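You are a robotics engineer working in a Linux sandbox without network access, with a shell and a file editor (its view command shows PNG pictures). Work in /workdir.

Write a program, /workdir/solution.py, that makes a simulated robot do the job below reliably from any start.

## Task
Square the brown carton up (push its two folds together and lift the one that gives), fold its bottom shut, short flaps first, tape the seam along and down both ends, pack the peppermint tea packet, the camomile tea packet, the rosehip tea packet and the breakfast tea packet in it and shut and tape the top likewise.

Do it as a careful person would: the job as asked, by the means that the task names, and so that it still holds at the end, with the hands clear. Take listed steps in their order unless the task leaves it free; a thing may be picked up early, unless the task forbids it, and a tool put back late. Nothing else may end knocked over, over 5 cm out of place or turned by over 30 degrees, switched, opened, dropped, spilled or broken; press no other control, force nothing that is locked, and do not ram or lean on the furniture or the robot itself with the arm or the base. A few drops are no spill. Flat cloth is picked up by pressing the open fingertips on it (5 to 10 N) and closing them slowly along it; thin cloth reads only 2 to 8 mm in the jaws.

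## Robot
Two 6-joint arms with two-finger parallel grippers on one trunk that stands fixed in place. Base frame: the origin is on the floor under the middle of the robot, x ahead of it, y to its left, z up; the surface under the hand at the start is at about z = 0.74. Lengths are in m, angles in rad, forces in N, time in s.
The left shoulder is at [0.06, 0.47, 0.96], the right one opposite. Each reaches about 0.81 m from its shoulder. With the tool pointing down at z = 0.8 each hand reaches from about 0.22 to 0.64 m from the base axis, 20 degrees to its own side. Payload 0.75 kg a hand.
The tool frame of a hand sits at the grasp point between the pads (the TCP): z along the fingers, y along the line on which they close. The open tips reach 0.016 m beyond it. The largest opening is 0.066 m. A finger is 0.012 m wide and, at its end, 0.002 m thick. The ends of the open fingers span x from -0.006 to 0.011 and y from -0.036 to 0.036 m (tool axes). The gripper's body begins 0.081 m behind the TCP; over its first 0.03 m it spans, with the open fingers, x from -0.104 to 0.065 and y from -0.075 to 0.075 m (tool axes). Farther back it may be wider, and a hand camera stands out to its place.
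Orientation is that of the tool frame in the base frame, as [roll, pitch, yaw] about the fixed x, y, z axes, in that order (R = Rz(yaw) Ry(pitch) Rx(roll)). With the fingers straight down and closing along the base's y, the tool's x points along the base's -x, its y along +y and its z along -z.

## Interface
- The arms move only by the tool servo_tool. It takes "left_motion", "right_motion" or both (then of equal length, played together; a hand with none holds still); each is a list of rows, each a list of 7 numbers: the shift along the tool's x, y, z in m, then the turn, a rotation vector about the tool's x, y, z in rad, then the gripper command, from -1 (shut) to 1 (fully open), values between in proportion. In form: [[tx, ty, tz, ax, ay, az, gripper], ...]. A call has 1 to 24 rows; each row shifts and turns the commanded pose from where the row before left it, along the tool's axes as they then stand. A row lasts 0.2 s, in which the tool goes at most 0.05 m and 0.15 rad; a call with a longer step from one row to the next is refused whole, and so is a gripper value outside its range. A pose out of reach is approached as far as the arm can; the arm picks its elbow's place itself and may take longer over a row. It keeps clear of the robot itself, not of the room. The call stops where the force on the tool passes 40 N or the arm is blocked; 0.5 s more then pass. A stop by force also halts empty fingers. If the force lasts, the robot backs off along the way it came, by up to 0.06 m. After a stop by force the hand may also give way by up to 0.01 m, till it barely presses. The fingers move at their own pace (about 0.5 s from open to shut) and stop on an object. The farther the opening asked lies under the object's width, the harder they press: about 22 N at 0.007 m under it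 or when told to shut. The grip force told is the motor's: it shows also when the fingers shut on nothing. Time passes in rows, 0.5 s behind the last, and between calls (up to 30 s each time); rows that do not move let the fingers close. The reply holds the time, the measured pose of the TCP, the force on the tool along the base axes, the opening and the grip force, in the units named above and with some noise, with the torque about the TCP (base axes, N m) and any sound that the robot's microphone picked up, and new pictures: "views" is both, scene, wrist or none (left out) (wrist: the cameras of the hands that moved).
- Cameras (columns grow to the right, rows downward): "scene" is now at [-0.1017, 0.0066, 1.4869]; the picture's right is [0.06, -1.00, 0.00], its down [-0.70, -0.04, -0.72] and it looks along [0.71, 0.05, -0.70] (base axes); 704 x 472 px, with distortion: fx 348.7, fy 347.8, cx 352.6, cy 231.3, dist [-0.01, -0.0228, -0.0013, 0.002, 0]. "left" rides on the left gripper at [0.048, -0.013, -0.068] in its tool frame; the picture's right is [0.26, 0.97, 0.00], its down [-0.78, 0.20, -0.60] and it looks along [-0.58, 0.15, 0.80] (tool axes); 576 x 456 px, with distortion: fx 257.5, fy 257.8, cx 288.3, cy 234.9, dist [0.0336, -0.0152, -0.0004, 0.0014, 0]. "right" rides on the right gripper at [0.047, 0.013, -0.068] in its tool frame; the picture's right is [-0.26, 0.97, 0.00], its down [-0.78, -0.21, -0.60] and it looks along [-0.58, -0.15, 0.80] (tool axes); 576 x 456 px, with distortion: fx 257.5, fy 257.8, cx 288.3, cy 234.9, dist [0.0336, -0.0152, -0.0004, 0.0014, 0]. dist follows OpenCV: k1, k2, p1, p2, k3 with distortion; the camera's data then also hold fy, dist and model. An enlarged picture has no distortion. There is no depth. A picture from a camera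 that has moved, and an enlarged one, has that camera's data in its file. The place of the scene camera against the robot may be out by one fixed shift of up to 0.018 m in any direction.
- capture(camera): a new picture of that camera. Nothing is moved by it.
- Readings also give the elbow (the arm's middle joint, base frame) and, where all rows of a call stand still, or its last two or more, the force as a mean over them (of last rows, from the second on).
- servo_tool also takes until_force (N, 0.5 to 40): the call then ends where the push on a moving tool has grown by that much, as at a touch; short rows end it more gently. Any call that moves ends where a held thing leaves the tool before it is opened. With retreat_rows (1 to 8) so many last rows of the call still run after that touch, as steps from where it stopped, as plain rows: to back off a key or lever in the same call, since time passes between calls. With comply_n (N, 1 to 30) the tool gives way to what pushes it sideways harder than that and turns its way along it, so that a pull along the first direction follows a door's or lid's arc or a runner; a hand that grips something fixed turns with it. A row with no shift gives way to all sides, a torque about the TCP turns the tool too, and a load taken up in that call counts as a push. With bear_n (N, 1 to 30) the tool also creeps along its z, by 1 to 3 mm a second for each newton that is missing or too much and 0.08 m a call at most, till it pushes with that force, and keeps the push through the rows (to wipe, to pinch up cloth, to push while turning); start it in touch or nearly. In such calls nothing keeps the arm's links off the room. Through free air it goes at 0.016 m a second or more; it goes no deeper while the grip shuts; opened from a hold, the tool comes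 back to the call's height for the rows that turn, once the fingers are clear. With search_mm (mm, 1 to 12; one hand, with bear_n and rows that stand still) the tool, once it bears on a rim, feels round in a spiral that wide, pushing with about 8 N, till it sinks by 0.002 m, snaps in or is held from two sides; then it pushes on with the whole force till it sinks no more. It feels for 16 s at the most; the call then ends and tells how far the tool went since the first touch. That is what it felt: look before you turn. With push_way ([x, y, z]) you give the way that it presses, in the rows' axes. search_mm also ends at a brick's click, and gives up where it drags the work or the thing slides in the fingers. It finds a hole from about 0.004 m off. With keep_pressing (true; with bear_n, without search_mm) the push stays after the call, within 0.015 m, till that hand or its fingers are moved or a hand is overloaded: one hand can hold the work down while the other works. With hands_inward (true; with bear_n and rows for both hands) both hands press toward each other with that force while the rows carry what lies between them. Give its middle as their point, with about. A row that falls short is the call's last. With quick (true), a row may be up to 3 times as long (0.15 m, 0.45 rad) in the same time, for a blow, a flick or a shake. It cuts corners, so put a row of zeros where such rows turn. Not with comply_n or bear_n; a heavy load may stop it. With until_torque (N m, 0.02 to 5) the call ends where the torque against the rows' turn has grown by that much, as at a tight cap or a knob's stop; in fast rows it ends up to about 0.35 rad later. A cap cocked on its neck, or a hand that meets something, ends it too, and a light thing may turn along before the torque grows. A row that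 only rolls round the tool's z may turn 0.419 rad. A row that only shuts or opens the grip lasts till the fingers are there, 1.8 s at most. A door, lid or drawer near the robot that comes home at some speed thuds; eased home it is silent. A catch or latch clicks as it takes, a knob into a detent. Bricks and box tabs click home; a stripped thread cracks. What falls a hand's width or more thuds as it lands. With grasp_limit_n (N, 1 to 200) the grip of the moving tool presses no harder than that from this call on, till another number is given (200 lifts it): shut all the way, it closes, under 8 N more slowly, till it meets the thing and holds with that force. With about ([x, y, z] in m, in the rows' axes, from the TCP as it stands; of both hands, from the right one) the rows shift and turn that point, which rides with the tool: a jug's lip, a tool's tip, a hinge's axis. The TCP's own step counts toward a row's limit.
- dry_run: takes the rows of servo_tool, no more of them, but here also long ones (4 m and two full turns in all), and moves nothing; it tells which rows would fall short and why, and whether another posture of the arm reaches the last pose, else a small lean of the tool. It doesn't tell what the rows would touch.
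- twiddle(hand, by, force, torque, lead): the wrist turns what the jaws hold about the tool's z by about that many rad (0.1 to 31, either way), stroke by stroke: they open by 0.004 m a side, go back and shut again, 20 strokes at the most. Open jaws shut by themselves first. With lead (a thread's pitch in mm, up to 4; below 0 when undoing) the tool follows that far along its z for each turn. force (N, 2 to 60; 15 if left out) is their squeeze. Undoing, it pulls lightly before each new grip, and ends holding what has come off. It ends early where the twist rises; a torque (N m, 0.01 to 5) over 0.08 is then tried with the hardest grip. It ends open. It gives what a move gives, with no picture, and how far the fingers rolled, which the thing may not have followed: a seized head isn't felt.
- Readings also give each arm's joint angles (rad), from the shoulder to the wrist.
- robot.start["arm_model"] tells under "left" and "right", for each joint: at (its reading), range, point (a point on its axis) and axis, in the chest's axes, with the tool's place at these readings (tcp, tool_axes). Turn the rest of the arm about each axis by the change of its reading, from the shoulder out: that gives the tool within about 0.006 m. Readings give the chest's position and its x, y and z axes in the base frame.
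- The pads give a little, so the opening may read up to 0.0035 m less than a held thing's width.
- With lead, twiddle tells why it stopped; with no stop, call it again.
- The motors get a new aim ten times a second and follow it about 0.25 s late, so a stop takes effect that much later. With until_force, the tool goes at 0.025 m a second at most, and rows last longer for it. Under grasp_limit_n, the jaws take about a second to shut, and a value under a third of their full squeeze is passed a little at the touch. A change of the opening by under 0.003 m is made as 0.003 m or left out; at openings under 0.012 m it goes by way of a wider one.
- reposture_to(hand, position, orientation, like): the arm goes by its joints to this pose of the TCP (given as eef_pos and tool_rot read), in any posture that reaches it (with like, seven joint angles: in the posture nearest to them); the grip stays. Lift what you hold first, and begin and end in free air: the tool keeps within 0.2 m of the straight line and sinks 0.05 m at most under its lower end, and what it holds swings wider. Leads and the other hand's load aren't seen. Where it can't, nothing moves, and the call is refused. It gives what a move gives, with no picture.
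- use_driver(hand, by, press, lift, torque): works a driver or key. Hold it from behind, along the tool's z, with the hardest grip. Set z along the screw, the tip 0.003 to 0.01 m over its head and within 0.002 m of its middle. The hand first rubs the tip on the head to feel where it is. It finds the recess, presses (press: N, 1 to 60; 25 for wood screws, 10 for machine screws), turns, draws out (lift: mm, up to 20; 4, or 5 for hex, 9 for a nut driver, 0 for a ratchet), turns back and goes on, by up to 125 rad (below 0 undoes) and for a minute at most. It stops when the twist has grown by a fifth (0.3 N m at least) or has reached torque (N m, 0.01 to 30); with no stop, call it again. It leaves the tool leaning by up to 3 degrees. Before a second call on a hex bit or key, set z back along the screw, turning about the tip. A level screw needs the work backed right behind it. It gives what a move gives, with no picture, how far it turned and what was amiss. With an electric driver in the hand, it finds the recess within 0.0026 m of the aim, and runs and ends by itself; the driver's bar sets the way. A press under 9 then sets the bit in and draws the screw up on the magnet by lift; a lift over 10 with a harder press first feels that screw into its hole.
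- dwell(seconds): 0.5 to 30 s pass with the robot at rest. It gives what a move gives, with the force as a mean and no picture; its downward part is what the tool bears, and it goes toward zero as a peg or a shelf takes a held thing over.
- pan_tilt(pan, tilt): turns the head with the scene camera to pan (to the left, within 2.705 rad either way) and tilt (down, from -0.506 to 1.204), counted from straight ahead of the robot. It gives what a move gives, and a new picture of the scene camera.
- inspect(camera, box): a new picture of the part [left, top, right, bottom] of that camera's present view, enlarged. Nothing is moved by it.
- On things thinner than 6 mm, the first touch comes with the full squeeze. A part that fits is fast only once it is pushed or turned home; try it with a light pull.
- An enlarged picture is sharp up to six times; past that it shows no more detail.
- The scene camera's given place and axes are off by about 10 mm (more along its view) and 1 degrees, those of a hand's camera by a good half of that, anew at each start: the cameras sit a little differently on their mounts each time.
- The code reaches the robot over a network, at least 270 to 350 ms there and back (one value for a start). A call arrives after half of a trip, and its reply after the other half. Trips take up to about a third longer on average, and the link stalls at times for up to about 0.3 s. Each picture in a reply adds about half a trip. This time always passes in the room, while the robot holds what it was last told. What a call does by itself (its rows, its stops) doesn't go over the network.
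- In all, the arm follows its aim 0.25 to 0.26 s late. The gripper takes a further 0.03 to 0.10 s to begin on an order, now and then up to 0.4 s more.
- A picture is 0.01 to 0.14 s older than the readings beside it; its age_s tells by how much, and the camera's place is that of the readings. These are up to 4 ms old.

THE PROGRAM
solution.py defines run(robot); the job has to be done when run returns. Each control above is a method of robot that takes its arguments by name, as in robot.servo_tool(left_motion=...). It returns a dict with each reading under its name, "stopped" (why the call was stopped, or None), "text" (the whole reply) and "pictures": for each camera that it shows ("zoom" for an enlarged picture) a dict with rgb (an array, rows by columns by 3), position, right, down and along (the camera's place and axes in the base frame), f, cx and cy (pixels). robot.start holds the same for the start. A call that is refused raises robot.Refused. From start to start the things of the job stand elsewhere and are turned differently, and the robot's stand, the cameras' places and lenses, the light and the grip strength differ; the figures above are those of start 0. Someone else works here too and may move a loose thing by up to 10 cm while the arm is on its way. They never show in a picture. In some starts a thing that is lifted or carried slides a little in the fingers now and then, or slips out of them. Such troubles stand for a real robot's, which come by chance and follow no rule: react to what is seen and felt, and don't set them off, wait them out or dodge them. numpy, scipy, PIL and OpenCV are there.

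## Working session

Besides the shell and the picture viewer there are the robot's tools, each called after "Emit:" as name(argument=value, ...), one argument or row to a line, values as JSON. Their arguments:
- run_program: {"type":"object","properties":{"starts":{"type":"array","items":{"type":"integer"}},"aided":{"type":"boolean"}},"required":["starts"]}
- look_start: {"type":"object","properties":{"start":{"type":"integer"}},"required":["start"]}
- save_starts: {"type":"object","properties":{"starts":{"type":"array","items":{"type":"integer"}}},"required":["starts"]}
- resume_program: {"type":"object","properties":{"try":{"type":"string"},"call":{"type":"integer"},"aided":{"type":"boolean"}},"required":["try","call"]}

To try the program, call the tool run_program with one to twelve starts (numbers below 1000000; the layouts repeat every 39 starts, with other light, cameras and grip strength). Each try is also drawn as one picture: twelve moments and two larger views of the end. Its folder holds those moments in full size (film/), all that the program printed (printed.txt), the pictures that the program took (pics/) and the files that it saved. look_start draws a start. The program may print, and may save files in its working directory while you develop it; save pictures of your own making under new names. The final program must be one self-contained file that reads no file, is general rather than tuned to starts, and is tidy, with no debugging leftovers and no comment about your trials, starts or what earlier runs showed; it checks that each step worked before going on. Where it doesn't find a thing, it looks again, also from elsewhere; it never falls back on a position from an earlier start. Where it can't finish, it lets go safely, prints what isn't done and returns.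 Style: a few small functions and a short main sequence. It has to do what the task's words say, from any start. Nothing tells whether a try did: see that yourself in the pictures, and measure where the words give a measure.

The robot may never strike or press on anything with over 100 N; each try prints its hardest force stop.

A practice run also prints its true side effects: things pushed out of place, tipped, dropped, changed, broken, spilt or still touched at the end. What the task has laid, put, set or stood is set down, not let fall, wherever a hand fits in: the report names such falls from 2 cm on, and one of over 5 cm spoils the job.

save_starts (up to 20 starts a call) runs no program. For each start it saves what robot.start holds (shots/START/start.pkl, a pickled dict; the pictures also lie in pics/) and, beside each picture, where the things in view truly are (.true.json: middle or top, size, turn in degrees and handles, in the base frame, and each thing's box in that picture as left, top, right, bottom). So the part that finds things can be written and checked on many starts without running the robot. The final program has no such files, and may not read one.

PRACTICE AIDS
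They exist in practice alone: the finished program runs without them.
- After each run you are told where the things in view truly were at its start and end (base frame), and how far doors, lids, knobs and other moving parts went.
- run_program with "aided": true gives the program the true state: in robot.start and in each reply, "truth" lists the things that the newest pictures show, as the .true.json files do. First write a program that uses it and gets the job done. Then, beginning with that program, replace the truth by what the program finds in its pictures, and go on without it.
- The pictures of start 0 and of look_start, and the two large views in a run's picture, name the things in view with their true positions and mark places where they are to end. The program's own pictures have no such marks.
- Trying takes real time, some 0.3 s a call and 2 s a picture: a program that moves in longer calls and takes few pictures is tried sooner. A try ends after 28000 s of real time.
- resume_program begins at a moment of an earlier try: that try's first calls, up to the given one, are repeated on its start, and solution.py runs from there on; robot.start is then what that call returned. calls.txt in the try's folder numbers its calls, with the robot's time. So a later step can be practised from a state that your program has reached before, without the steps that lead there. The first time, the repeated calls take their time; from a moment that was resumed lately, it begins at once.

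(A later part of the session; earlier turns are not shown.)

```bash
cd /workdir && sed -n 396,600p src/e_steps.py; cat src/d_things.py
```

```text
def take_gun(rig, bench):
    arm, G = rig.right, bench.gun()
    for _ in range(3):
        if not np.allclose(handy_place(arm, G), G):
            slide_gun(rig, bench, G, handy_place(arm, G))
            G = bench.gun()
    bench.gun_place, T = G, G @ on_handle(38)
    way_up = grasp(rig, bench, "tape gun", arm, [[Goal(above, opening(0.043)), Goal(T, SHUT), above] for above in hovers(T)])
    held = inv(on_handle(49, -0.038, 0.019))
    arm.load = (GUN_WEIGHT, apply(held, GUN_MIDDLE))
    rig.go(arm, *way_up)
    require(0.018 < rig.width(arm) < 0.026, "the tape gun does not sit in the hand")
    arm.frame, arm.load = TIPS @ held @ ROLLER, (GUN_WEIGHT, apply(inv(ROLLER), GUN_MIDDLE))


def put_gun_back(rig, bench):
    """Slide the gun to where it lay at first, if it has left that place."""
    for _ in range(3):
        G = bench.gun()
        if np.all(np.less(apart(G, bench.gun_home), (0.025, 20))):
            return
        slide_gun(rig, bench, G, bench.gun_home)
    raise Trouble("the tape gun does not come back to its place")


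def return_gun(rig, bench):
    arm, level = rig.right, bench.gun_place @ ROLLER @ inv(rig.right.frame) @ TIPS
    arm.frame, arm.load = TIPS, (GUN_WEIGHT, apply(inv(level) @ bench.gun_place, GUN_MIDDLE))
    T = shift(z=-0.002) @ level @ turn(Y, -9)
    rig.move(rig.approach({arm: [[above, shift(z=0.006) @ T] for above in hovers(T)]}), tolerance=0.025)
    arm.load = EMPTY
    rig.go(arm, Goal(T, opening(0.043)), tolerance=0.025)
    rig.go(arm, arm.choose([T, above] for above in hovers(T))[0][-1])
    rig.rest(arm)


def tape(rig, bench, height):
    left, right = rig.arms
    B, _ = bench.carton(height)
    persist(rig, [right], take_gun, rig, bench)
    parts = [[rolling(B, into, *row) for row in rows] for into, rows in STRIP]
    rig.approach({right: [[shift(-0.03, -0.15, -0.04) @ parts[0][0].pose, *chain(*parts)]]})
    roller = rig.where(right)
    right.frame = right.frame @ inv(roller) @ bench.held_gun(roller @ inv(ROLLER)) @ ROLLER
    bench.confirm("carton")
    pins = [hinge(B, 90, -0.035) @ turn(Z, skew) @ laid_over(76, np.sign(left.goal[2, 1])) for skew in (30, 45)]
    pinning = left.onward([shift(z=0.02) @ left.goal, shift(z=0.02) @ T, Goal(T, push=-12 * Z),
                           shift(-0.01, 0.01, 0.02) @ T, shift(-0.04, 0.07, 0.1) @ T] for T in pins)
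    stuck = []
    for k, part in enumerate(parts):
        if k == 2:
            rig.go(left, *pinning[:3])
        rips = rig.rips
        rig.go(right, *part, speed=0.03, tolerance=0.025)
        stuck.append(rig.rips > rips)
    rig.go(right, shift(-0.03, -0.15, 0.02) @ right.goal)
    rig.go(left, *pinning[3:])
    rig.rest(left)
    return_gun(rig, bench)
    require(all(stuck), "the tape did not run off the roll")


# ---------------------------------------------------------------- turning over and packing

def clasping(side, way, C, roll, slope, out, force=0.0, up=0.0):
    """Fingertips against a long wall, the left ones shut so that both right ones bear. C lies on the axis through the hands."""
    T = shift(0, side * (WIDTH + 0.002 + out), up) @ turn(X, side * slope) @ turn(Y, roll) @ pointing((0, 0, 0), -side * Y, way * X)
    return Goal(C @ T, SHUT if side > 0 else opening(0.06), -side * force * C[:3, 1])


def turning_over(side, way, start, end, roll):
    high, above = (pose((*C[:2, 3], 0.945), C[:3, :3]) for C in (start, end))
    stages = [(start, 0, 10, 0.03, 0, 0.15), (start, 0, 35, 0.02), (start, 0, 35, 0.003), (start, 0, 35, 0.003, 6), (high, 0, 25, 0.002, 6),
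              *((above, part, 0, 0, 6) for part in np.linspace(0, roll, 5)), (above, roll, 25, 0.002, 6),
              (end, roll, 35, 0.003, 6), (end, roll, 35, 0.003), (end, roll, 35, 0.03), (end, roll, 35, 0.06, 0, 0.14)]
    return [clasping(side, way, *stage) for stage in stages]


def turn_over(rig, bench):
    """Clasp the carton between both hands and turn it onto its taped bottom."""
    B, _ = bench.carton(ON_FLAPS)
    for along, roll in product((0, 0.025, 0.05, 0.072), (180, -180)):
        start, end = B @ shift(-along, 0, -0.076), bench.packing_place @ shift(along, 0, 0.082)
        plans = {arm: [turning_over(arm.side, way, start, end, roll) for way in (1, -1)] for arm in rig.arms}
        if all(arm.choose(ways) for arm, ways in plans.items()):
            break
    paths = rig.approach(plans)
    bench.confirm("carton")
    rig.move(paths, slice(3))
    rig.move(paths, slice(3, -4), speed=0.08)
    rig.move(paths, slice(-4, None))
    rig.rest()
    bench.expect("carton", shift(z=0.09) @ bench.packing_place)


# Along the carton, for each packet: where it is lowered, how far it pushes the earlier ones, and where it is let go.
SLOTS = (0.026, 0.026, 0.026), (-0.033, 0.033, -0.028), (0.024, -0.033, -0.031), (0.022, 0.022, 0.022)


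def in_carton(B, along, height):
    return B @ shift(along, -0.035, height - UPRIGHT) @ turn(Y, -250 * along) @ pointing((0, 0, 0), lean(-Y, 22), X)


def pack(rig, bench, name):
    arm, (enter, push, leave) = rig.left, SLOTS[len(bench.packed)]
    B = bring_to(rig, bench, bench.packing_place, UPRIGHT)
    others = [bench.last_packet(other) for other in PACKETS if other not in (name, *bench.packed)]
    rig.go(arm, *pick_packet(rig, bench, name, arm, fetching(arm, bench, bench.packet(name), others)))
    path = rig.approach({arm: [[in_carton(B, enter, 0.99), in_carton(B, enter, 0.85), in_carton(B, enter, 0.8), in_carton(B, push, 0.8),
                                in_carton(B, leave, 0.8), Goal(in_carton(B, leave, 0.795), opening(0.057)), in_carton(B, leave, 0.85),
                                in_carton(B, 0, 0.99)]]})
    require(rig.width(arm) > 0.034, f"the {name} has slipped out")
    bench.confirm("carton")
    rig.move(path, slice(2), tolerance=0.012)
    rig.move(path, slice(2, None))
    arm.load = EMPTY
    rig.rest(arm)
    bench.packed.append(name)


# ---------------------------------------------------------------- the job

def let_go(rig, arms):
    """Set down what the hands carry, and draw them back."""
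    for arm in arms:
        arm.frame = TIPS
        while arm.load[0] and rig.miss(arm)[2] < 0.006 and arm.goal[2, 3] > TABLE + 0.02:
            rig.go(arm, shift(z=-0.012) @ arm.goal, tolerance=1)
        arm.load = EMPTY
        if not np.allclose(arm.joints, REST, atol=0.1):
            rig.go(arm, Goal(arm.goal, opening(rig.width(arm) + 0.012)), arm.goal @ shift(z=-0.11), tolerance=1)
    rig.reset(*arms)


def persist(rig, arms, step, *arguments):
    """Try a step up to four times."""
    for tries_left in (3, 2, 1, 0):
        try:
            return step(*arguments)
        except Trouble as trouble:
            print(f"{step.__name__.replace('_', ' ')}: {trouble}")
            let_go(rig, arms)
            if not tries_left:
                raise


def seal(rig, bench, height):
    shut(rig, bench, height)
    tape(rig, bench, height)


STEPS = [("square the carton up", [(calibrate,), (survey,), (lay_ready,), (square_up,), (stand_up,)]),
         ("shut and tape the bottom", [(bend_short_flap, ON_FLAPS, 0), (bend_short_flap, ON_FLAPS, 180), (seal, ON_FLAPS)]),
         ("pack the tea", [(make_room,), (turn_over,), *((pack, name) for name in PACKETS)]),
         ("shut and tape the top", [(bend_short_flap, UPRIGHT, 0), (bend_short_flap, UPRIGHT, 180), (seal, UPRIGHT)]),
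         ("put the tape gun back", [(put_gun_back,)])]


def run(robot):
    rig = Rig(robot)
    bench = Bench(rig)
    for k, (_, steps) in enumerate(STEPS):
        try:
            for step, *arguments in steps:
                persist(rig, rig.arms, step, rig, bench, *arguments)
        except Trouble as trouble:
            print(f"Not done: {'; '.join(what for what, _ in STEPS[k:])} ({trouble}).")
            return
    print("The carton is packed and taped.")
# ---------------------------------------------------------------- the things and their shapes

LENGTH, WIDTH, FLAP = 0.1115, 0.076, 0.076    # half the carton's length and width; the depth of a flap
ON_FLAPS, UPRIGHT = 0.908, 0.836              # height of the upper hinges, standing on open flaps or on the bottom
OPENINGS = 2, 14, 26, 38, 50, 62, 72, 82
FLAP_STATES = (0, 0, 0, 0), (40, 0, 40, 0), (88, 20, 88, 0), (88, 45, 88, 0), (88, 45, 88, 45), (90, 90, 90, 90)
PACKETS = {"peppermint tea": "green", "camomile tea": "yellow", "rosehip tea": "red", "breakfast tea": "blue"}
PACKET = np.array([0.042, 0.024, 0.019])      # half sizes
GUN_LEVEL, PINCH = TABLE + 0.029, np.array([-0.045, -0.0165, -0.01])
ROLL, ROLLER, HANDLE = shift(0.0375, 0.0075), shift(0.1415, -0.0505), shift(-0.0885, -0.0165)
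LEAD = ROLLER @ turn(Z, -30) @ shift(-0.02)     # the tape between the roll and the roller


def standing(x, y, yaw, z=TABLE):
    return shift(x, y, z) @ turn(Z, yaw)


def block(T, half):
    return apply(T, np.array(list(product((-1, 1), repeat=3))) * half)


def carton_shape(B, depth, shear=0, flaps=(0, 0, 0, 0)):
    """The walls and the upper flaps. B lies level with the upper hinges, its x along the seam."""
    across = WIDTH * heading(90 - shear)
    rim = np.array([a * LENGTH * X + b * across for a, b in ((1, -1), (1, 1), (-1, 1), (-1, -1))]) * [1.01, 1.015, 1]
    solids = [np.r_[rim, rim - depth * Z]]
    for k, angle in enumerate(flaps):
        ends = rim[[k, k - 3]] + 0.004 * (k % 2) * Z
        solids.append(np.r_[ends, ends - FLAP * lean(heading(90 * k), angle)])
    return [apply(B, points) for points in solids]


def lying(flat, angle):
    """The frame B, bottom flaps foremost, of a carton that lies on its front wall and is opened by an angle."""
    return flat @ shift(0, -0.044, 0.002) @ turn(X, 90) @ pose(WIDTH * heading(angle))


def gun_shape(G):
    roll = [0.055 * heading(angle) + z * Z for angle in range(0, 360, 15) for z in (-0.026, 0.026)]
    return [apply(G @ ROLL, roll), block(G @ HANDLE, (0.065, 0.011, 0.017))]


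def gap(points, T, half):
    """The distance from a block to the nearest of the points."""
    return np.linalg.norm(np.maximum(np.abs(apply(inv(T), points)) - half, 0), axis=1).min()


class Bench(Eyes):
    """Finds the things on the table, and keeps the places where they are worked on."""

    def __init__(self, rig):
        super().__init__(rig)
        self.seen, self.packed = {}, []
        self.flat_place = self.station = self.packing_place = self.gun_home = self.gun_place = self.depth = None

    def on_table(self, place):
        """How far a place lies within the table's edges."""
        return 0.025 + cv2.pointPolygonTest(self.table, (float(place[0]), float(place[1])), True)

    def seek(self, name, sight, half):
        """Find a thing in a close view of its last place or, failing that, of where a wide view shows it."""
        def attempt(view):
            try:
                return sight(view)
            except Trouble:
                return None

        for view in chain([None], self.wide_views()):
            rough = attempt(view) if view else self.seen.get(name)
            found = rough and (attempt(self.zoom(rough.middle, half)) or (view and rough))
            if found:
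                self.seen[name] = found
                return found.variant, found.figures
        raise Trouble(f"the {name} is nowhere to be seen")

    def expect(self, name, T):
        self.seen[name] = self.seen[name]._replace(middle=T[:3, 3])

    def confirm(self, name):
        """See that a thing has not been moved since it was found."""
        _, _, middle, marks = self.seen[name]
        view = self.zoom(middle, 0.04 + np.ptp(marks, axis=0).max())
        require(view.share(view.plain, marks) < 0.06, f"the {name} has been moved")

    def lying_carton(self, skew=24, openings=OPENINGS):
        """The pose of the carton's front wall on the table, and the angle by which the carton is opened."""
        def sight(view):
            def front_wall(angle, x, y, yaw):
                middle = WIDTH * heading(angle)
                return standing(*hits(view.place, apply(inv(view.place), (x, y, TABLE)), TABLE + middle[1])[:2], yaw) @ shift(-middle[0])

            def shape(angle, *figures):
                return carton_shape(lying(front_wall(angle, *figures), angle), ON_FLAPS - TABLE, 90 - angle)

            place, _ = view.patch("card", TABLE, lambda place: self.on_table(place) > -0.02, 0.02)
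            guesses = [(*place[:2], yaw - 90) for yaw in range(-skew, skew + 1, 8)]
            found = view.sight(view.coloured("card"), shape, guesses, (0.012, 0.012, 5), openings)
            flat = front_wall(found.variant, *found.figures)
            dark = view.value < 0.8 * cv2.medianBlur(np.clip(view.value * 128, 0, 255).astype(np.uint8), 21) / 128
            slots = [view.share(dark, apply(flat, list(product(u + np.arange(-6, 7) * 0.001, np.linspace(-0.1, 0.1, 40), [0.009]))))
                     for u in (2 * WIDTH - LENGTH, LENGTH)]
            return found._replace(figures=flat @ standing(2 * WIDTH, 0, 180, 0) if found.variant == 2 and slots[1] > slots[0] else flat)

        return self.seek("carton", sight, 0.33)[::-1]

    def carton(self, height):
        """The frame B of the standing carton, and the angles of its upper flaps as far as its outline tells."""
        def shape(flaps, x, y, yaw, shear):
            return carton_shape(standing(x, y, yaw, height), height - TABLE, shear * (height == ON_FLAPS and not flaps[1]), flaps)

        def sight(view):
            place, _ = view.patch("card", height - 0.04, lambda place: self.on_table(place) > -0.02, 0.02)
            guesses = [(*place[:2], yaw, 0) for yaw in range(-105, 75, 15)]
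            return view.sight(view.coloured("card") | view.coloured("tape"), shape, guesses, (0.015, 0.015, 8, 4), FLAP_STATES)

        flaps, (x, y, yaw, _) = self.seek("carton", sight, 0.32)
        return standing(x, y, yaw, height), flaps

    def packet(self, name):
        def shape(_, x, y, yaw):
            return [block(standing(x, y, yaw, TABLE + PACKET[2] + 0.004), PACKET - 0.004 * Z)]

        def sight(view):
            place, mask = view.patch(PACKETS[name], TABLE + 0.03, lambda place: place[1] > -0.24 and self.on_table(place) > -0.07, 0.0006)
            glare = view.plain & grown(view.value > 1.22, 1)
            return view.sight(np.maximum(mask, 0.3 * glare), shape, [(*place[:2], yaw) for yaw in range(0, 180, 15)], (0.008, 0.008, 10))

        self.seek(name, sight, 0.12)
        return self.last_packet(name)

    def last_packet(self, name):
        return standing(*self.seen[name].figures, TABLE + PACKET[2])

    def gun(self):
        def shape(_, x, y, yaw):
            return gun_shape(standing(x, y, yaw, GUN_LEVEL))

        def sight(view):
            place, _ = view.patch("red", TABLE + 0.05, lambda place: place[1] < -0.24 and self.on_table(place) > -0.1, 0.001)
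            guesses = [(*(standing(*place[:2], yaw) @ inv(part))[:2, 3], yaw) for yaw in range(-180, 180, 12) for part in (ROLL, HANDLE)]
            return view.sight(view.coloured("red") | view.coloured("tape"), shape, guesses, (0.008, 0.008, 6))

        return standing(*self.seek("tape gun", sight, 0.24)[1], GUN_LEVEL)

    def held_gun(self, expected):
        """The pose of the gun, held with its nose down, after it has settled between the fingers."""
        def slipped(along, across, droop):
            return expected @ shift(along, 0, across) @ turned_about(ROLL[:3, 3], Y, droop)

        def shape(_, *figures):
            return gun_shape(slipped(*figures)) + [block(slipped(*figures) @ LEAD, (0.03, 0.008, 0.024))]

        view = self.zoom(expected[:3, 3], 0.27)
        return slipped(*view.sight(view.coloured("red") | view.coloured("tape"), shape, [(0, 0, 0)], (0.006, 0.006, 4)).figures)
```

```bash
cd /workdir && cat src/c_vision.py; cat dev/over.py; cat dev/x1.py; cat tools/dev.sh
```

```text
# ---------------------------------------------------------------- cameras

HEAD = dict(pan=-0.12, tilt=0.85)
OVERLOOK = np.array([0.7, -0.2, 1.2, 0.0, 1.2, 0.0])
CELL = 0.00125
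GRID = np.stack(np.broadcast_arrays(np.arange(0.15, 0.9, CELL), np.arange(-0.9, 0.6, CELL)[:, None], TABLE), -1)
COLOURS = {  # hue, its tolerance, least and greatest saturation
    "card": (31, 8, 0.22, 0.6), "tape": (29, 9, 0.58, 1), "red": (3, 11, 0.2, 1),
    "yellow": (51, 11, 0.3, 1), "green": (130, 30, 0.11, 1), "blue": (217, 14, 0.2, 1)}

# A thing as found: the variant and figures of its shape, its middle, and points at which its colour showed.
Sighting = namedtuple("Sighting", "variant figures middle marks")


def given_place(picture):
    return pose(picture["position"], Rotation.from_matrix(np.c_[picture["right"], picture["down"], picture["along"]]).as_matrix())


def hits(camera, rays, height=TABLE):
    """Where rays, given in a camera's axes, meet a level plane."""
    rays = rays @ camera[:3, :3].T
    return camera[:3, 3] + rays * (height - camera[2, 3]) / rays[..., 2:]


def grown(mask, pixels):
    return cv2.dilate(mask.astype(np.uint8), np.ones((2 * pixels + 1, 2 * pixels + 1))) > 0


class View:
    """A picture with its camera's true place, its colours balanced on the table's grey."""

    def __init__(self, picture, place, grey):
        self.place, self.rgb = place, (picture["rgb"] / grey).astype(np.float32)
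        self.lens = np.array([[picture["f"], 0, picture["cx"]], [0, picture.get("fy", picture["f"]), picture["cy"]], [0, 0, 1]])
        self.distortion = np.array(picture.get("dist", np.zeros(5)), float)
        self.hue, self.saturation, self.value = cv2.split(cv2.cvtColor(cv2.GaussianBlur(self.rgb, (0, 0), 0.7), cv2.COLOR_RGB2HSV))
        self.plain = (self.saturation < 0.2) & (self.value > 0.55)

    def pixels(self, points):
        x, y, z = np.moveaxis(apply(inv(self.place), points), -1, 0)
        x, y = x / np.maximum(z, 0.004), y / np.maximum(z, 0.004)
        (k1, k2, p1, p2, _), r2 = self.distortion, np.minimum(x * x + y * y, 2.5)
        swell = 1 + k1 * r2 + k2 * r2 * r2 + 2 * (p1 * y + p2 * x)
        return np.stack([x * swell + p2 * r2, y * swell + p1 * r2], -1) * self.lens.diagonal()[:2] + self.lens[:2, 2]

    def from_above(self, image):
        return cv2.remap(image.astype(np.float32), self.pixels(GRID).astype(np.float32), None, cv2.INTER_LINEAR)

    def coloured(self, colour):
        hue, tolerance, least, most = COLOURS[colour]
        return ((np.abs((self.hue - hue + 180) % 360 - 180) < tolerance) & (self.value > 0.2)
                & (self.saturation > least) & (self.saturation <= most))

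    def rays(self, pixels):
        rays = cv2.undistortPoints(np.array(pixels, float).reshape(-1, 1, 2), self.lens, self.distortion)[:, 0]
        return np.c_[rays, np.ones(len(rays))]

    def share(self, mask, points):
        """The share of the points that fall on a mask."""
        return cv2.remap(mask.astype(np.float32), self.pixels(points)[None].astype(np.float32), None, cv2.INTER_NEAREST).mean()

    def patch(self, colour, height, allowed, least):
        """The place and filled outline of the largest patch of a colour, of at least that area, at an allowed place."""
        mask = cv2.morphologyEx(self.coloured(colour).astype(np.uint8), cv2.MORPH_CLOSE, np.ones((3, 3)))
        outlines, _ = cv2.findContours(cv2.medianBlur(mask, 3), cv2.RETR_EXTERNAL, cv2.CHAIN_APPROX_NONE)
        for outline in sorted(outlines, key=cv2.contourArea, reverse=True)[:20]:
            filled = cv2.drawContours(0 * mask, [outline], 0, 1, cv2.FILLED)
            place, hull = hits(self.place, self.rays(cv2.findNonZero(filled).mean(0))[0], height), cv2.convexHull(outline)
            depth = apply(inv(self.place), place)[2]
            if depth > 0 and allowed(place) and cv2.contourArea(hull) * (depth / self.lens[0, 0]) ** 2 > least:
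                return place, cv2.fillConvexPoly(filled, hull, 1) > 0
        raise Trouble(f"nothing {colour} is in sight")

    def outline(self, solids):
        mask = np.zeros(self.plain.shape, np.uint8)
        for points in solids:
            cv2.fillConvexPoly(mask, cv2.convexHull((self.pixels(points) * 16).astype(np.int32)), 1, shift=4)
        return mask

    def fit(self, mask, shape, guesses, steps, variants=(None,)):
        """The variant and the figures with which a shape covers most of the mask and least of the bare background."""
        votes = cv2.GaussianBlur(np.where(mask, mask, -0.05 - 0.95 * self.plain).astype(np.float32), (0, 0), 1.5)

        def cost(figures, variant):
            outline = self.outline(shape(variant, *figures))
            return -cv2.mean(votes, outline)[0] * cv2.countNonZero(outline)

        def improved(figures, variant, size):
            simplex = figures + size * np.vstack([np.zeros(len(steps)), np.diag(steps)])
            return minimize(cost, figures, (variant,), "Nelder-Mead", options=dict(initial_simplex=simplex, maxfev=25 * len(steps))).x, variant

        for size in (1, -0.5, 0.2):
            starts = sorted(product(guesses, variants), key=lambda start: cost(*start))[:3]
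            figures, variant = min((improved(*start, size) for start in starts), key=lambda result: cost(*result))
            guesses = [figures]
        return variant, figures

    def sight(self, mask, shape, *search):
        """Fit a shape, and see that it agrees with the picture and lies within it."""
        variant, figures = self.fit(mask, shape, *search)
        solids, mask = shape(variant, *figures), mask > 0
        inside, middle = self.outline(solids) > 0, np.vstack(solids).min(0) / 2 + np.vstack(solids).max(0) / 2
        marks = np.argwhere(inside & ~grown(~mask | self.plain, 1))[:, ::-1]
        require(len(marks) and inside.sum() == inside[1:-1, 1:-1].sum() and mask[inside].mean() > 0.45
                and (self.plain & ~mask)[inside].mean() < 0.13 and mask[grown(inside, 8) & ~grown(inside, 3)].mean() < 0.33,
                "a thing does not show in its shape")
        marks = apply(self.place, self.rays(marks[::1 + len(marks) // 2000]) * apply(inv(self.place), middle)[2])
        return Sighting(variant, figures, middle, marks)


class Eyes:
    """The three cameras."""

    def __init__(self, rig):
        self.rig, self.scene, self.table = rig, rig.reply["pictures"]["scene"], None
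        self.greys = {name: np.full(3, 128.0) for name in ("scene", "left", "right")}
        self.mounts = [inv(arm.nominal(rig.readings(arm))) @ given_place(rig.reply["pictures"][arm.name]) for arm in rig.arms]
        self.assume(np.zeros(42))

    def assume(self, errors):
        """Take on errors: of the scene camera's place and, for each arm, of its joints, camera and shoulder."""
        self.correction = from_six(errors[:6])
        for arm, mount, (offsets, camera, shoulder) in zip(self.rig.arms, self.mounts, errors[6:].reshape(2, 3, 6)):
            arm.joints, arm.offsets = arm.joints - arm.offsets + offsets, offsets.copy()
            arm.mount, arm.base = mount @ from_six(camera), arm.shoulder @ from_six(shoulder)

    def of_scene(self, picture):
        return View(picture, given_place(picture) @ self.correction, self.greys["scene"])

    def of_hand(self, arm, picture, readings):
        return View(picture, arm.tool(readings + arm.offsets) @ arm.mount, self.greys[arm.name])

    def turn_head(self, pan=0.0):
        self.scene = self.rig.call("pan_tilt", pan=HEAD["pan"] + pan, tilt=HEAD["tilt"])["pictures"]["scene"]
        return self.of_scene(self.scene)

    def zoom(self, place, half):
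        """An enlarged picture of the scene, reaching that far to either side of a place."""
        whole, size = self.of_scene(self.scene), np.array(self.scene["rgb"].shape[1::-1])
        reach = size * min(0.5, half * self.scene["f"] / apply(inv(whole.place), place)[2] / size[0])
        middle = np.clip(whole.pixels(place), reach, size - reach)
        box = [int(edge) for edge in (*(middle - reach), *(middle + reach))]
        return self.of_scene(self.rig.call("inspect", camera="scene", box=box)["pictures"]["zoom"])

    def hand(self, arm):
        picture = self.rig.call("capture", camera=arm.name)["pictures"][arm.name]
        return self.of_hand(arm, picture, self.rig.readings(arm))

    def wide_views(self):
        """Views of the whole table: by the head from three directions, then by each resting hand."""
        yield self.turn_head()
        views = [self.turn_head(pan) for pan in (0.45, -0.45, 0)]
        yield from views[:2]
        for arm in self.rig.arms:
            if np.allclose(arm.joints, REST):
                self.rig.sweep({arm: OVERLOOK})
                view = self.hand(arm)
                self.rig.rest(arm)
                yield view


# ---------------------------------------------------------------- calibration on the table's speckles

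LOOKOUTS = np.array([[-0.1, 0.4, 2.3, 1.6, 1.6, -1.7], [0.8, 0.5, 1.0, -0.4, 1.6, -2.2], [-0.1, -0.1, 2.3, 0.2, 0.6, -1.0],
                     [1.1, -0.1, 2.4, -0.8, 0.6, -0.9], [0.8, 0.1, 2.1, 0.6, 0.5, 0.8], [0.1, 0.7, 1.4, 1.3, 1.7, 1.9],
                     [0.1, -0.5, 2.1, 0.4, 1.1, 2.3], [0.9, 0.3, 2.0, -0.8, 1.2, 1.5]])


def speckles(view):
    """The table's fine pattern as seen from above, and where it shows."""
    rays, rgb = apply(inv(view.place), GRID), view.from_above(view.rgb)
    light, smooth = np.log(rgb.mean(2) + 0.04), cv2.blur(rgb, (5, 5))
    pattern = cv2.GaussianBlur(light, (0, 0), 1) - cv2.GaussianBlur(light, (0, 0), 4)
    unfit = ((np.abs(pattern) > 0.09) | (light < -0.65) | (smooth.min(2) < 0.7 * smooth.max(2))
             | (rays[..., 2] < 0.55 * np.linalg.norm(rays, axis=2)) | (rays[..., 2] > 0.002 * view.lens[0, 0]))
    shown = 1 - grown(unfit, 5).astype(np.float32)
    pattern *= shown
    return pattern / np.sqrt(np.abs(cv2.blur(pattern ** 2, (41, 41))) / (cv2.blur(shown, (41, 41)) + 1e-3) + 1e-7), shown


def table_grey(views):
    central = (np.abs(GRID - (0.47, -0.15, TABLE)) < (0.12, 0.45, 1)).all(2)
    colours = np.vstack([view.from_above(view.rgb)[central][::7] for view in views])
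    colours = colours[colours.min(1) > np.maximum(0.7 * colours.max(1), 0.35)]
    require(len(colours), "a camera does not show the table")
    return np.median(colours, axis=0)


def match_speckles(view, chart, reach, size=28):
    """Pairs of table places: where this view shows a patch of speckles, and where the chart does."""
    (pattern, shown), pairs = speckles(view), []
    for i, j in product(range(reach, len(chart) - size - reach, 18), range(reach, len(chart.T) - size - reach, 18)):
        if shown[i:i + size, j:j + size].mean() < 0.8:
            continue
        likeness = cv2.matchTemplate(chart[i - reach:i + size + reach, j - reach:j + size + reach], pattern[i:i + size, j:j + size], cv2.TM_CCORR)
        _, peak, _, (x, y) = cv2.minMaxLoc(likeness)
        if peak > 0.3 * size ** 2 and 0 < min(x, y) and max(x, y) < 2 * reach:
            fine = [(a - c) / (2 * (a + c - 2 * b)) for a, b, c in (likeness[y, x - 1:x + 2], likeness[y - 1:y + 2, x])]
            here = GRID[i:i + size, j:j + size].mean((0, 1))
            pairs.append([here, here + CELL * np.array([x + fine[0] - reach, y + fine[1] - reach, 0])])
    if len(pairs) < 8:
        return []
    _, agree = cv2.estimateAffinePartial2D(*(np.array(pairs)[:, k, :2] * 1000 for k in (0, 1)), ransacReprojThreshold=5)
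    return np.array(pairs)[agree.ravel() > 0]


def adjust(eyes, sightings, errors):
    """Find the errors of the cameras' and shoulders' places and of the joint readings under which all pictures agree."""
    spread = np.r_[np.repeat([0.012, 0.02], 3), np.tile(np.r_[0.03, 0.01, 0.01, np.repeat([0.06, 0.005, 0.01, 0.005, 0.008], 3)], 2)]

    def misses(errors):
        eyes.assume(errors)
        scene = given_place(eyes.scene) @ eyes.correction
        return [(hits(arm.tool(readings + arm.offsets) @ arm.mount, hand_rays) - hits(scene, scene_rays))[:, :2]
                for arm, readings, hand_rays, scene_rays in sightings]

    def residuals(errors):
        return np.r_[np.arcsinh(np.concatenate(misses(errors)).ravel() / 0.002) * 0.6, errors / spread]

    errors = least_squares(residuals, errors, x_scale=spread, max_nfev=25).x
    return errors, [np.median(np.linalg.norm(miss, axis=1)) for miss in misses(errors)]


def calibrate(rig, eyes):
    """Let the hands' cameras find, from many postures, the speckles that the scene camera sees; these outline the table."""
    rig.reset(*rig.arms)
    eyes.greys["scene"] *= table_grey([eyes.turn_head()])
    zooms = [eyes.zoom(np.array([x, y, TABLE]), 0.27) for x in (0.35, 0.62) for y in (0.28, -0.1, -0.5)]
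    shots, errors = [], np.zeros(42)
    for joints in LOOKOUTS:
        rig.sweep({arm: joints + arm.offsets for arm in rig.arms}, views="wrist")
        shots += [(arm, rig.reply["pictures"][arm.name], rig.readings(arm)) for arm in rig.arms]
    for arm in rig.arms:
        eyes.greys[arm.name] *= table_grey([eyes.of_hand(*shot) for shot in shots if shot[0] is arm])
    for reach in (72, 16, 5):
        patterns, shown = zip(*map(speckles, zooms))
        chart, sightings = sum(patterns) / np.maximum(sum(shown), 1), []
        for arm, picture, readings in shots:
            view = eyes.of_hand(arm, picture, readings)
            pairs = match_speckles(view, chart, reach)
            if len(pairs) >= 8:
                pairs = pairs[::1 + len(pairs) // 60]
                sightings.append((arm, readings, apply(inv(view.place), pairs[:, 0]), apply(inv(zooms[0].place), pairs[:, 1])))
        require(len(sightings) >= 4, "the cameras do not make out the table")
        errors, misses = adjust(eyes, sightings, errors)
        for view in zooms:
            view.place = given_place(eyes.scene) @ eyes.correction
    require(np.sum(np.less(misses, 0.003)) >= 10, "the cameras and the arms do not agree")
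    matched = np.vstack([hits(zooms[0].place, rays)[:, :2] for *_, rays in sightings]).astype(np.float32)
    eyes.table = cv2.convexHull(matched[(np.linalg.norm(matched - matched[:, None], axis=2) < 0.04).sum(1) > 4])
    rig.rest()




# ---- development only
import pickle, os, sys, time, builtins, traceback
_LOG=open('log.txt','a'); D=dict(n=0,T={},new={},step='',k=0)
def log(*a): _LOG.write(' '.join(map(str,a))+'\n'); _LOG.flush()
def print(*a): log('PRINT',*a); builtins.print(*a)
np.set_printoptions(precision=3,suppress=True,linewidth=200)
def mm(v): return ','.join(f'{x*1000:.0f}' for x in v)
def pz(T): return f'{mm(T[:2,3])},{yaw_of(T):.0f}'
def line():
    return '/'.join(f'{f.lineno}' for f in traceback.extract_stack() if f.filename==Rig.go.__code__.co_filename and survey.__code__.co_firstlineno<f.lineno<log.__code__.co_firstlineno and f.name not in('persist','run','seal'))
_call=Rig.call
def call(s,control,**k):
    D['n']+=1; real=s.robot
    class Spy:
        Refused=real.Refused
        def __getattr__(_,c):
            def f(**k):
                r=getattr(real,c)(**k)
                if r.get('truth'): D['new']={t['name']:t for t in r['truth']}; D['T'].update(D['new'])
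                extra=[l for l in r['text'].split('\n') if l and not l.startswith(('t:','left_','right_','chest','head','left joints','right joints'))]
                if extra and c in('servo_tool','reposture_to') and k.get('views','none')=='none': log(f"   [{D['n']}] >>",[e[:200] for e in extra])
                return r
            return f
    s.robot=Spy()
    try: return _call(s,control,**k)
    finally: s.robot=real
Rig.call=call
def boxtruth():
    c=D['new'].get('brown carton')
    return (f"box {mm(c['centre'])},{c.get('yaw')},t{c.get('tilt')} " if c else '')+' '.join(''.join(w[0] for w in n.split()[2:4])+f"{t['now']:.0f}" for n,t in sorted(D['new'].items()) if 'now' in t and abs(t['now'])>1.5)
_move=Rig.move
FINE=()
def move(s,paths,*a,**k):
    n=len(next(iter(paths.values()))[a[0] if a else slice(None)])
    if D['k'] in FINE and n>1:
        for i in range(n): move(s,{x:list(g)[a[0] if a else slice(None)][i:i+1] for x,g in paths.items()},**(k if i==n-1 else dict(k,tolerance=1)))
        return
    try: return _move(s,paths,*a,**k)
    finally:
        b=boxtruth(); log(f"[{D['n']}] L{line()}",*[f"{x.name[0]}:{mm(s.where(x)[:3,3])} e={mm(s.miss(x))} w={s.width(x)*1000:.0f} F={mm(np.array(s.reply[x.name+'_contact_force'])/1000)}" for x in paths],'' if b==D.get('b') else '| '+b); D['b']=b
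Rig.move=move
_sweep=Rig.sweep
def sweep(s,post,*a,**k):
    cross=[x.name for x,q in post.items() if q[4]*x.joints[4]<0]
    try: return _sweep(s,post,*a,**k)
    finally:
        for x,q in post.items():
            d=s.readings(x)+x.offsets-q
            if np.abs(d).max()>.06: log(f"[{D['n']}] L{line()} SWEEP {x.name} cross={x.name in cross} dq={d} to {q}")
Rig.sweep=sweep
def spy(name,true):
    old=getattr(Bench,name)
    def f(s,*a):
        r=old(s,*a); T=r[0] if isinstance(r,tuple) else r; t=D['new'].get(true(*a)) if true else None
        log(f"[{D['n']}] see {name} {a if name=='packet' else ''} {pz(T)} {r[1] if isinstance(r,tuple) else ''}",f"true {mm(t['centre'][:2])},{t.get('yaw')}" if t else '',boxtruth() if 'carton' in name else '')
        return r
    setattr(Bench,name,f)
spy('lying_carton',None); spy('carton',None); spy('packet',lambda n:n+' packet'); spy('gun',lambda:'red tape gun')
_hg=Bench.held_gun
def hg(s,e):
    W=_hg(s,e); v=to_six(inv(e)@W); t=D['new'].get('red tape gun')
    log(f"[{D['n']}] held gun",mm(v[:3]),np.degrees(v[3:]).round(1),t and ('true c',mm(apply(inv(W),t['centre'])),'h',mm(apply(inv(W),t['handles'][0])-(-.0935,-.0165,0)))); return W
Bench.held_gun=hg
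_seek=Bench.seek
_sight=View.sight
def sight(s,mask,shape,*search):
    fit=s.fit(mask,shape,*search); s.fit=lambda *a:fit; ok='bad'
    try: r=_sight(s,mask,shape,*search); ok='ok'; return r
    finally:
        del s.fit; im=np.clip(s.rgb*128,0,255).astype(np.uint8).copy(); solids=shape(fit[0],*fit[1]); ins=s.outline(solids)>0; m=mask>0
        for P in solids: cv2.polylines(im,[cv2.convexHull((s.pixels(P)*16).astype(np.int32))],True,(0,255,255),1,cv2.LINE_AA,4)
        cv2.imwrite(f"fit{D['n']:03d}_{ok}.jpg",im[...,::-1])
        if ok=='bad' and ins.any(): log(f"[{D['n']}] BAD sight {fit} in={m[ins].mean():.2f} plain={(s.plain&~m)[ins].mean():.2f} ring={m[grown(ins,8)&~grown(ins,3)].mean():.2f} edge={ins.sum()-ins[1:-1,1:-1].sum()}")
View.sight=sight
_share=View.share
def share(s,mask,points):
    r=_share(s,mask,points)
    if sys._getframe(1).f_code.co_name=='confirm' and r>.01: log(f"[{D['n']}] confirm {r:.3f}")
    return r
View.share=share
_persist=persist
class Done(BaseException): pass
def persist(rig,arms,step,*a):
    if sys._getframe(1).f_code.co_name!='run': return _persist(rig,arms,step,*a)
    bench=a[1]; D['k']+=1
    if RESUME:
        st=pickle.load(open(f'/workdir/runs/{RESUME[0]}/st{RESUME[1]}.pkl','rb'))
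        if D['k']<st['k']: return
        if D['k']==st['k']:
            D['n']=RESUME[1]; bench.__dict__.update(st['bench']); bench.seen={k:Sighting(*v) for k,v in bench.seen.items()}
            for arm,d in zip(rig.arms,st['arms']): arm.__dict__.update(d)
    pickle.dump(dict(k=D['k'],arms=[x.__dict__ for x in rig.arms],bench={**{k:v for k,v in bench.__dict__.items() if k!='rig'},'seen':{k:tuple(v) for k,v in bench.seen.items()}}),open(f"st{D['n']}.pkl",'wb'))
    log(f"=== {D['k']} {step.__name__} {a[2:]} call {D['n']} t={rig.reply['t']}")
    if D['k']==UPTO: raise Done
    def once(*a):
        try: return step(*a)
        except Trouble:
            log('TROUBLE at',[f.lineno for f in traceback.extract_tb(sys.exc_info()[2])]); D['bad']=D.get('bad',0)+1
            if D['bad']>MAXBAD: bench.zoom(np.array([.4,-.1,.8]),.45); log(repr(sys.exc_info()[1])); raise Done
            raise
    once.__name__=step.__name__
    return _persist(rig,arms,once,*a)
_run=run
def run(robot):
    if RESUME: robot.start['pictures']=pickle.load(open('/workdir/shots/0/start.pkl','rb'))['pictures']
    try: _run(robot)
    except Done: pass
    except Exception: log(traceback.format_exc()); raise
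    log('END',D['n'])
def mark(rig,bench,k):
    pickle.dump(dict(k=k,arms=[x.__dict__ for x in rig.arms],bench={**{k:v for k,v in bench.__dict__.items() if k!='rig'},'seen':{k:tuple(v) for k,v in bench.seen.items()}}),open(f"st{D['n']}.pkl",'wb')); log('MARK',D['n'])
def gunpose(rig,B):
    t=D['new'].get('red tape gun'); W=rig.where(rig.right)@inv(ROLLER)
    if not t: return ''
    c,h=apply(inv(W),t['centre']),apply(inv(W),t['handles'][0])-(-.0935,-.0165,0); r=c+(c-h)*1.51
    return f"c={mm(c)} droop={np.degrees((h[2]-c[2])/.0935):.1f} roller dz={r[2]*1000:.0f}"
def probe(rig,bench):
    B=bench.B; R=rig.right
    def at(along,above,lat,down=0,skew=4):
        g=rolling(B@shift(0,lat-.016),-Z,along,above,8,0,0,down); return g._replace(pose=turned_about(g.pose[:3,3],B[:3,0],skew-4)@g.pose)
    rig.go(R,rolling(B,X,-.14,.06,-8),at(-.1,.03,.016))
    for along,skew,lats in ((-.1,4,(-8,-4,0,4,8,12,16,20)),(-.075,4,(58,52,46,40,34,28,22,16)),(-.05,10,(0,5,10,15,20)),(-.025,10,(58,52,46,40,34,28))):
        for lat in lats:
            n=rig.rips; l=lat/1000; _move(rig,{R:[at(along,.02,l,0,skew),at(along,.012,l,7,skew),at(along+.008,.012,l,7,skew)]},speed=.03,tolerance=1)
            log(along,skew,lat,'RIP' if rig.rips>n else '-','lat',mm(apply(inv(B),rig.where(R)[:3,3])[1:]),gunpose(rig,B)); hit=rig.rips>n
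            _move(rig,{R:[at(along+.008,.02,l,0,skew)]},tolerance=1)
            if hit: break
    bench.zoom(B[:3,3],.2); raise Done
def tape(rig,bench,height):
    left,right=rig.arms; B,_=bench.carton(height); take_gun(rig,bench)
    parts=[[rolling(B,into,*row) for row in rows] for into,rows in STRIP]
    rig.approach({right:[[shift(-0.03,-0.15,-.04)@parts[0][0].pose,*chain(*parts)]]}); roller=rig.where(right)
    right.frame=right.frame@inv(roller)@bench.held_gun(roller@inv(ROLLER))@ROLLER; bench.B=B; mark(rig,bench,8); probe(rig,bench)
def probe(rig,bench):
    B=bench.B; left,R=rig.arms
    def at(into,lat,skew,*row):
        g=rolling(B@shift(0,lat-.016),into,*row); return g._replace(pose=turned_about(g.pose[:3,3],(B@turn(Z,180))[:3,:3]@np.cross(Y,into),skew-4)@g.pose)
    def scan(name,into,skew,lats,off,on):
        for lat in lats:
            n=rig.rips; l=lat/1000; _move(rig,{R:[at(into,l,skew,*r) for r in (off,*on)]},speed=.03,tolerance=1); hit=rig.rips>n
            if hit or lat==lats[-1]: log(name,'skew',skew,'from',lats[0],'RIP at' if hit else 'none to',lat,'pos',mm(apply(inv(B),rig.where(R)[:3,3])),gunpose(rig,B))
            _move(rig,{R:[at(into,l,skew,*off)]},tolerance=1)
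            if hit: break
    rig.go(R,rolling(B,X,-.14,.06,-8))
    for z,lats in ((-.052,range(-42,10,6)),(-.032,range(42,-10,-6))):
        scan('far',X,4,lats,(-.134,z,-8),[(-.1253,z,-3,5,4.5,0),(-.1253,z+.006,-3,5,4.5,-1)])
    rig.go(R,rolling(B,X,-.135,.03,-8),at(-Z,0,4,-.1,.03,8))
    for a,skew,lats in ((-.1,4,range(-42,10,6)),(-.075,-6,range(-42,10,6)),(-.05,-6,range(42,-10,-6))):
        scan('top',-Z,skew,lats,(a,.02,8),[(a,.012,8,0,0,7),(a+.008,.012,8,0,0,7)])
    bench.zoom(B[:3,3],.2); raise Done
def seal(rig,bench,h): probe(rig,bench)
#!/bin/bash
# dev.sh [UPTO] [MAXBAD] [try call]
cd /workdir; cat src/*.py dev/over.py $X > solution.py
r=None; [ -n "$3" ] && r="('$3',$4)"
echo "UPTO,MAXBAD,RESUME=${1:-0},${2:-0},$r" >> solution.py; echo "FINE=[$FINE]" >> solution.py; python3 -m py_compile solution.py && echo built
```

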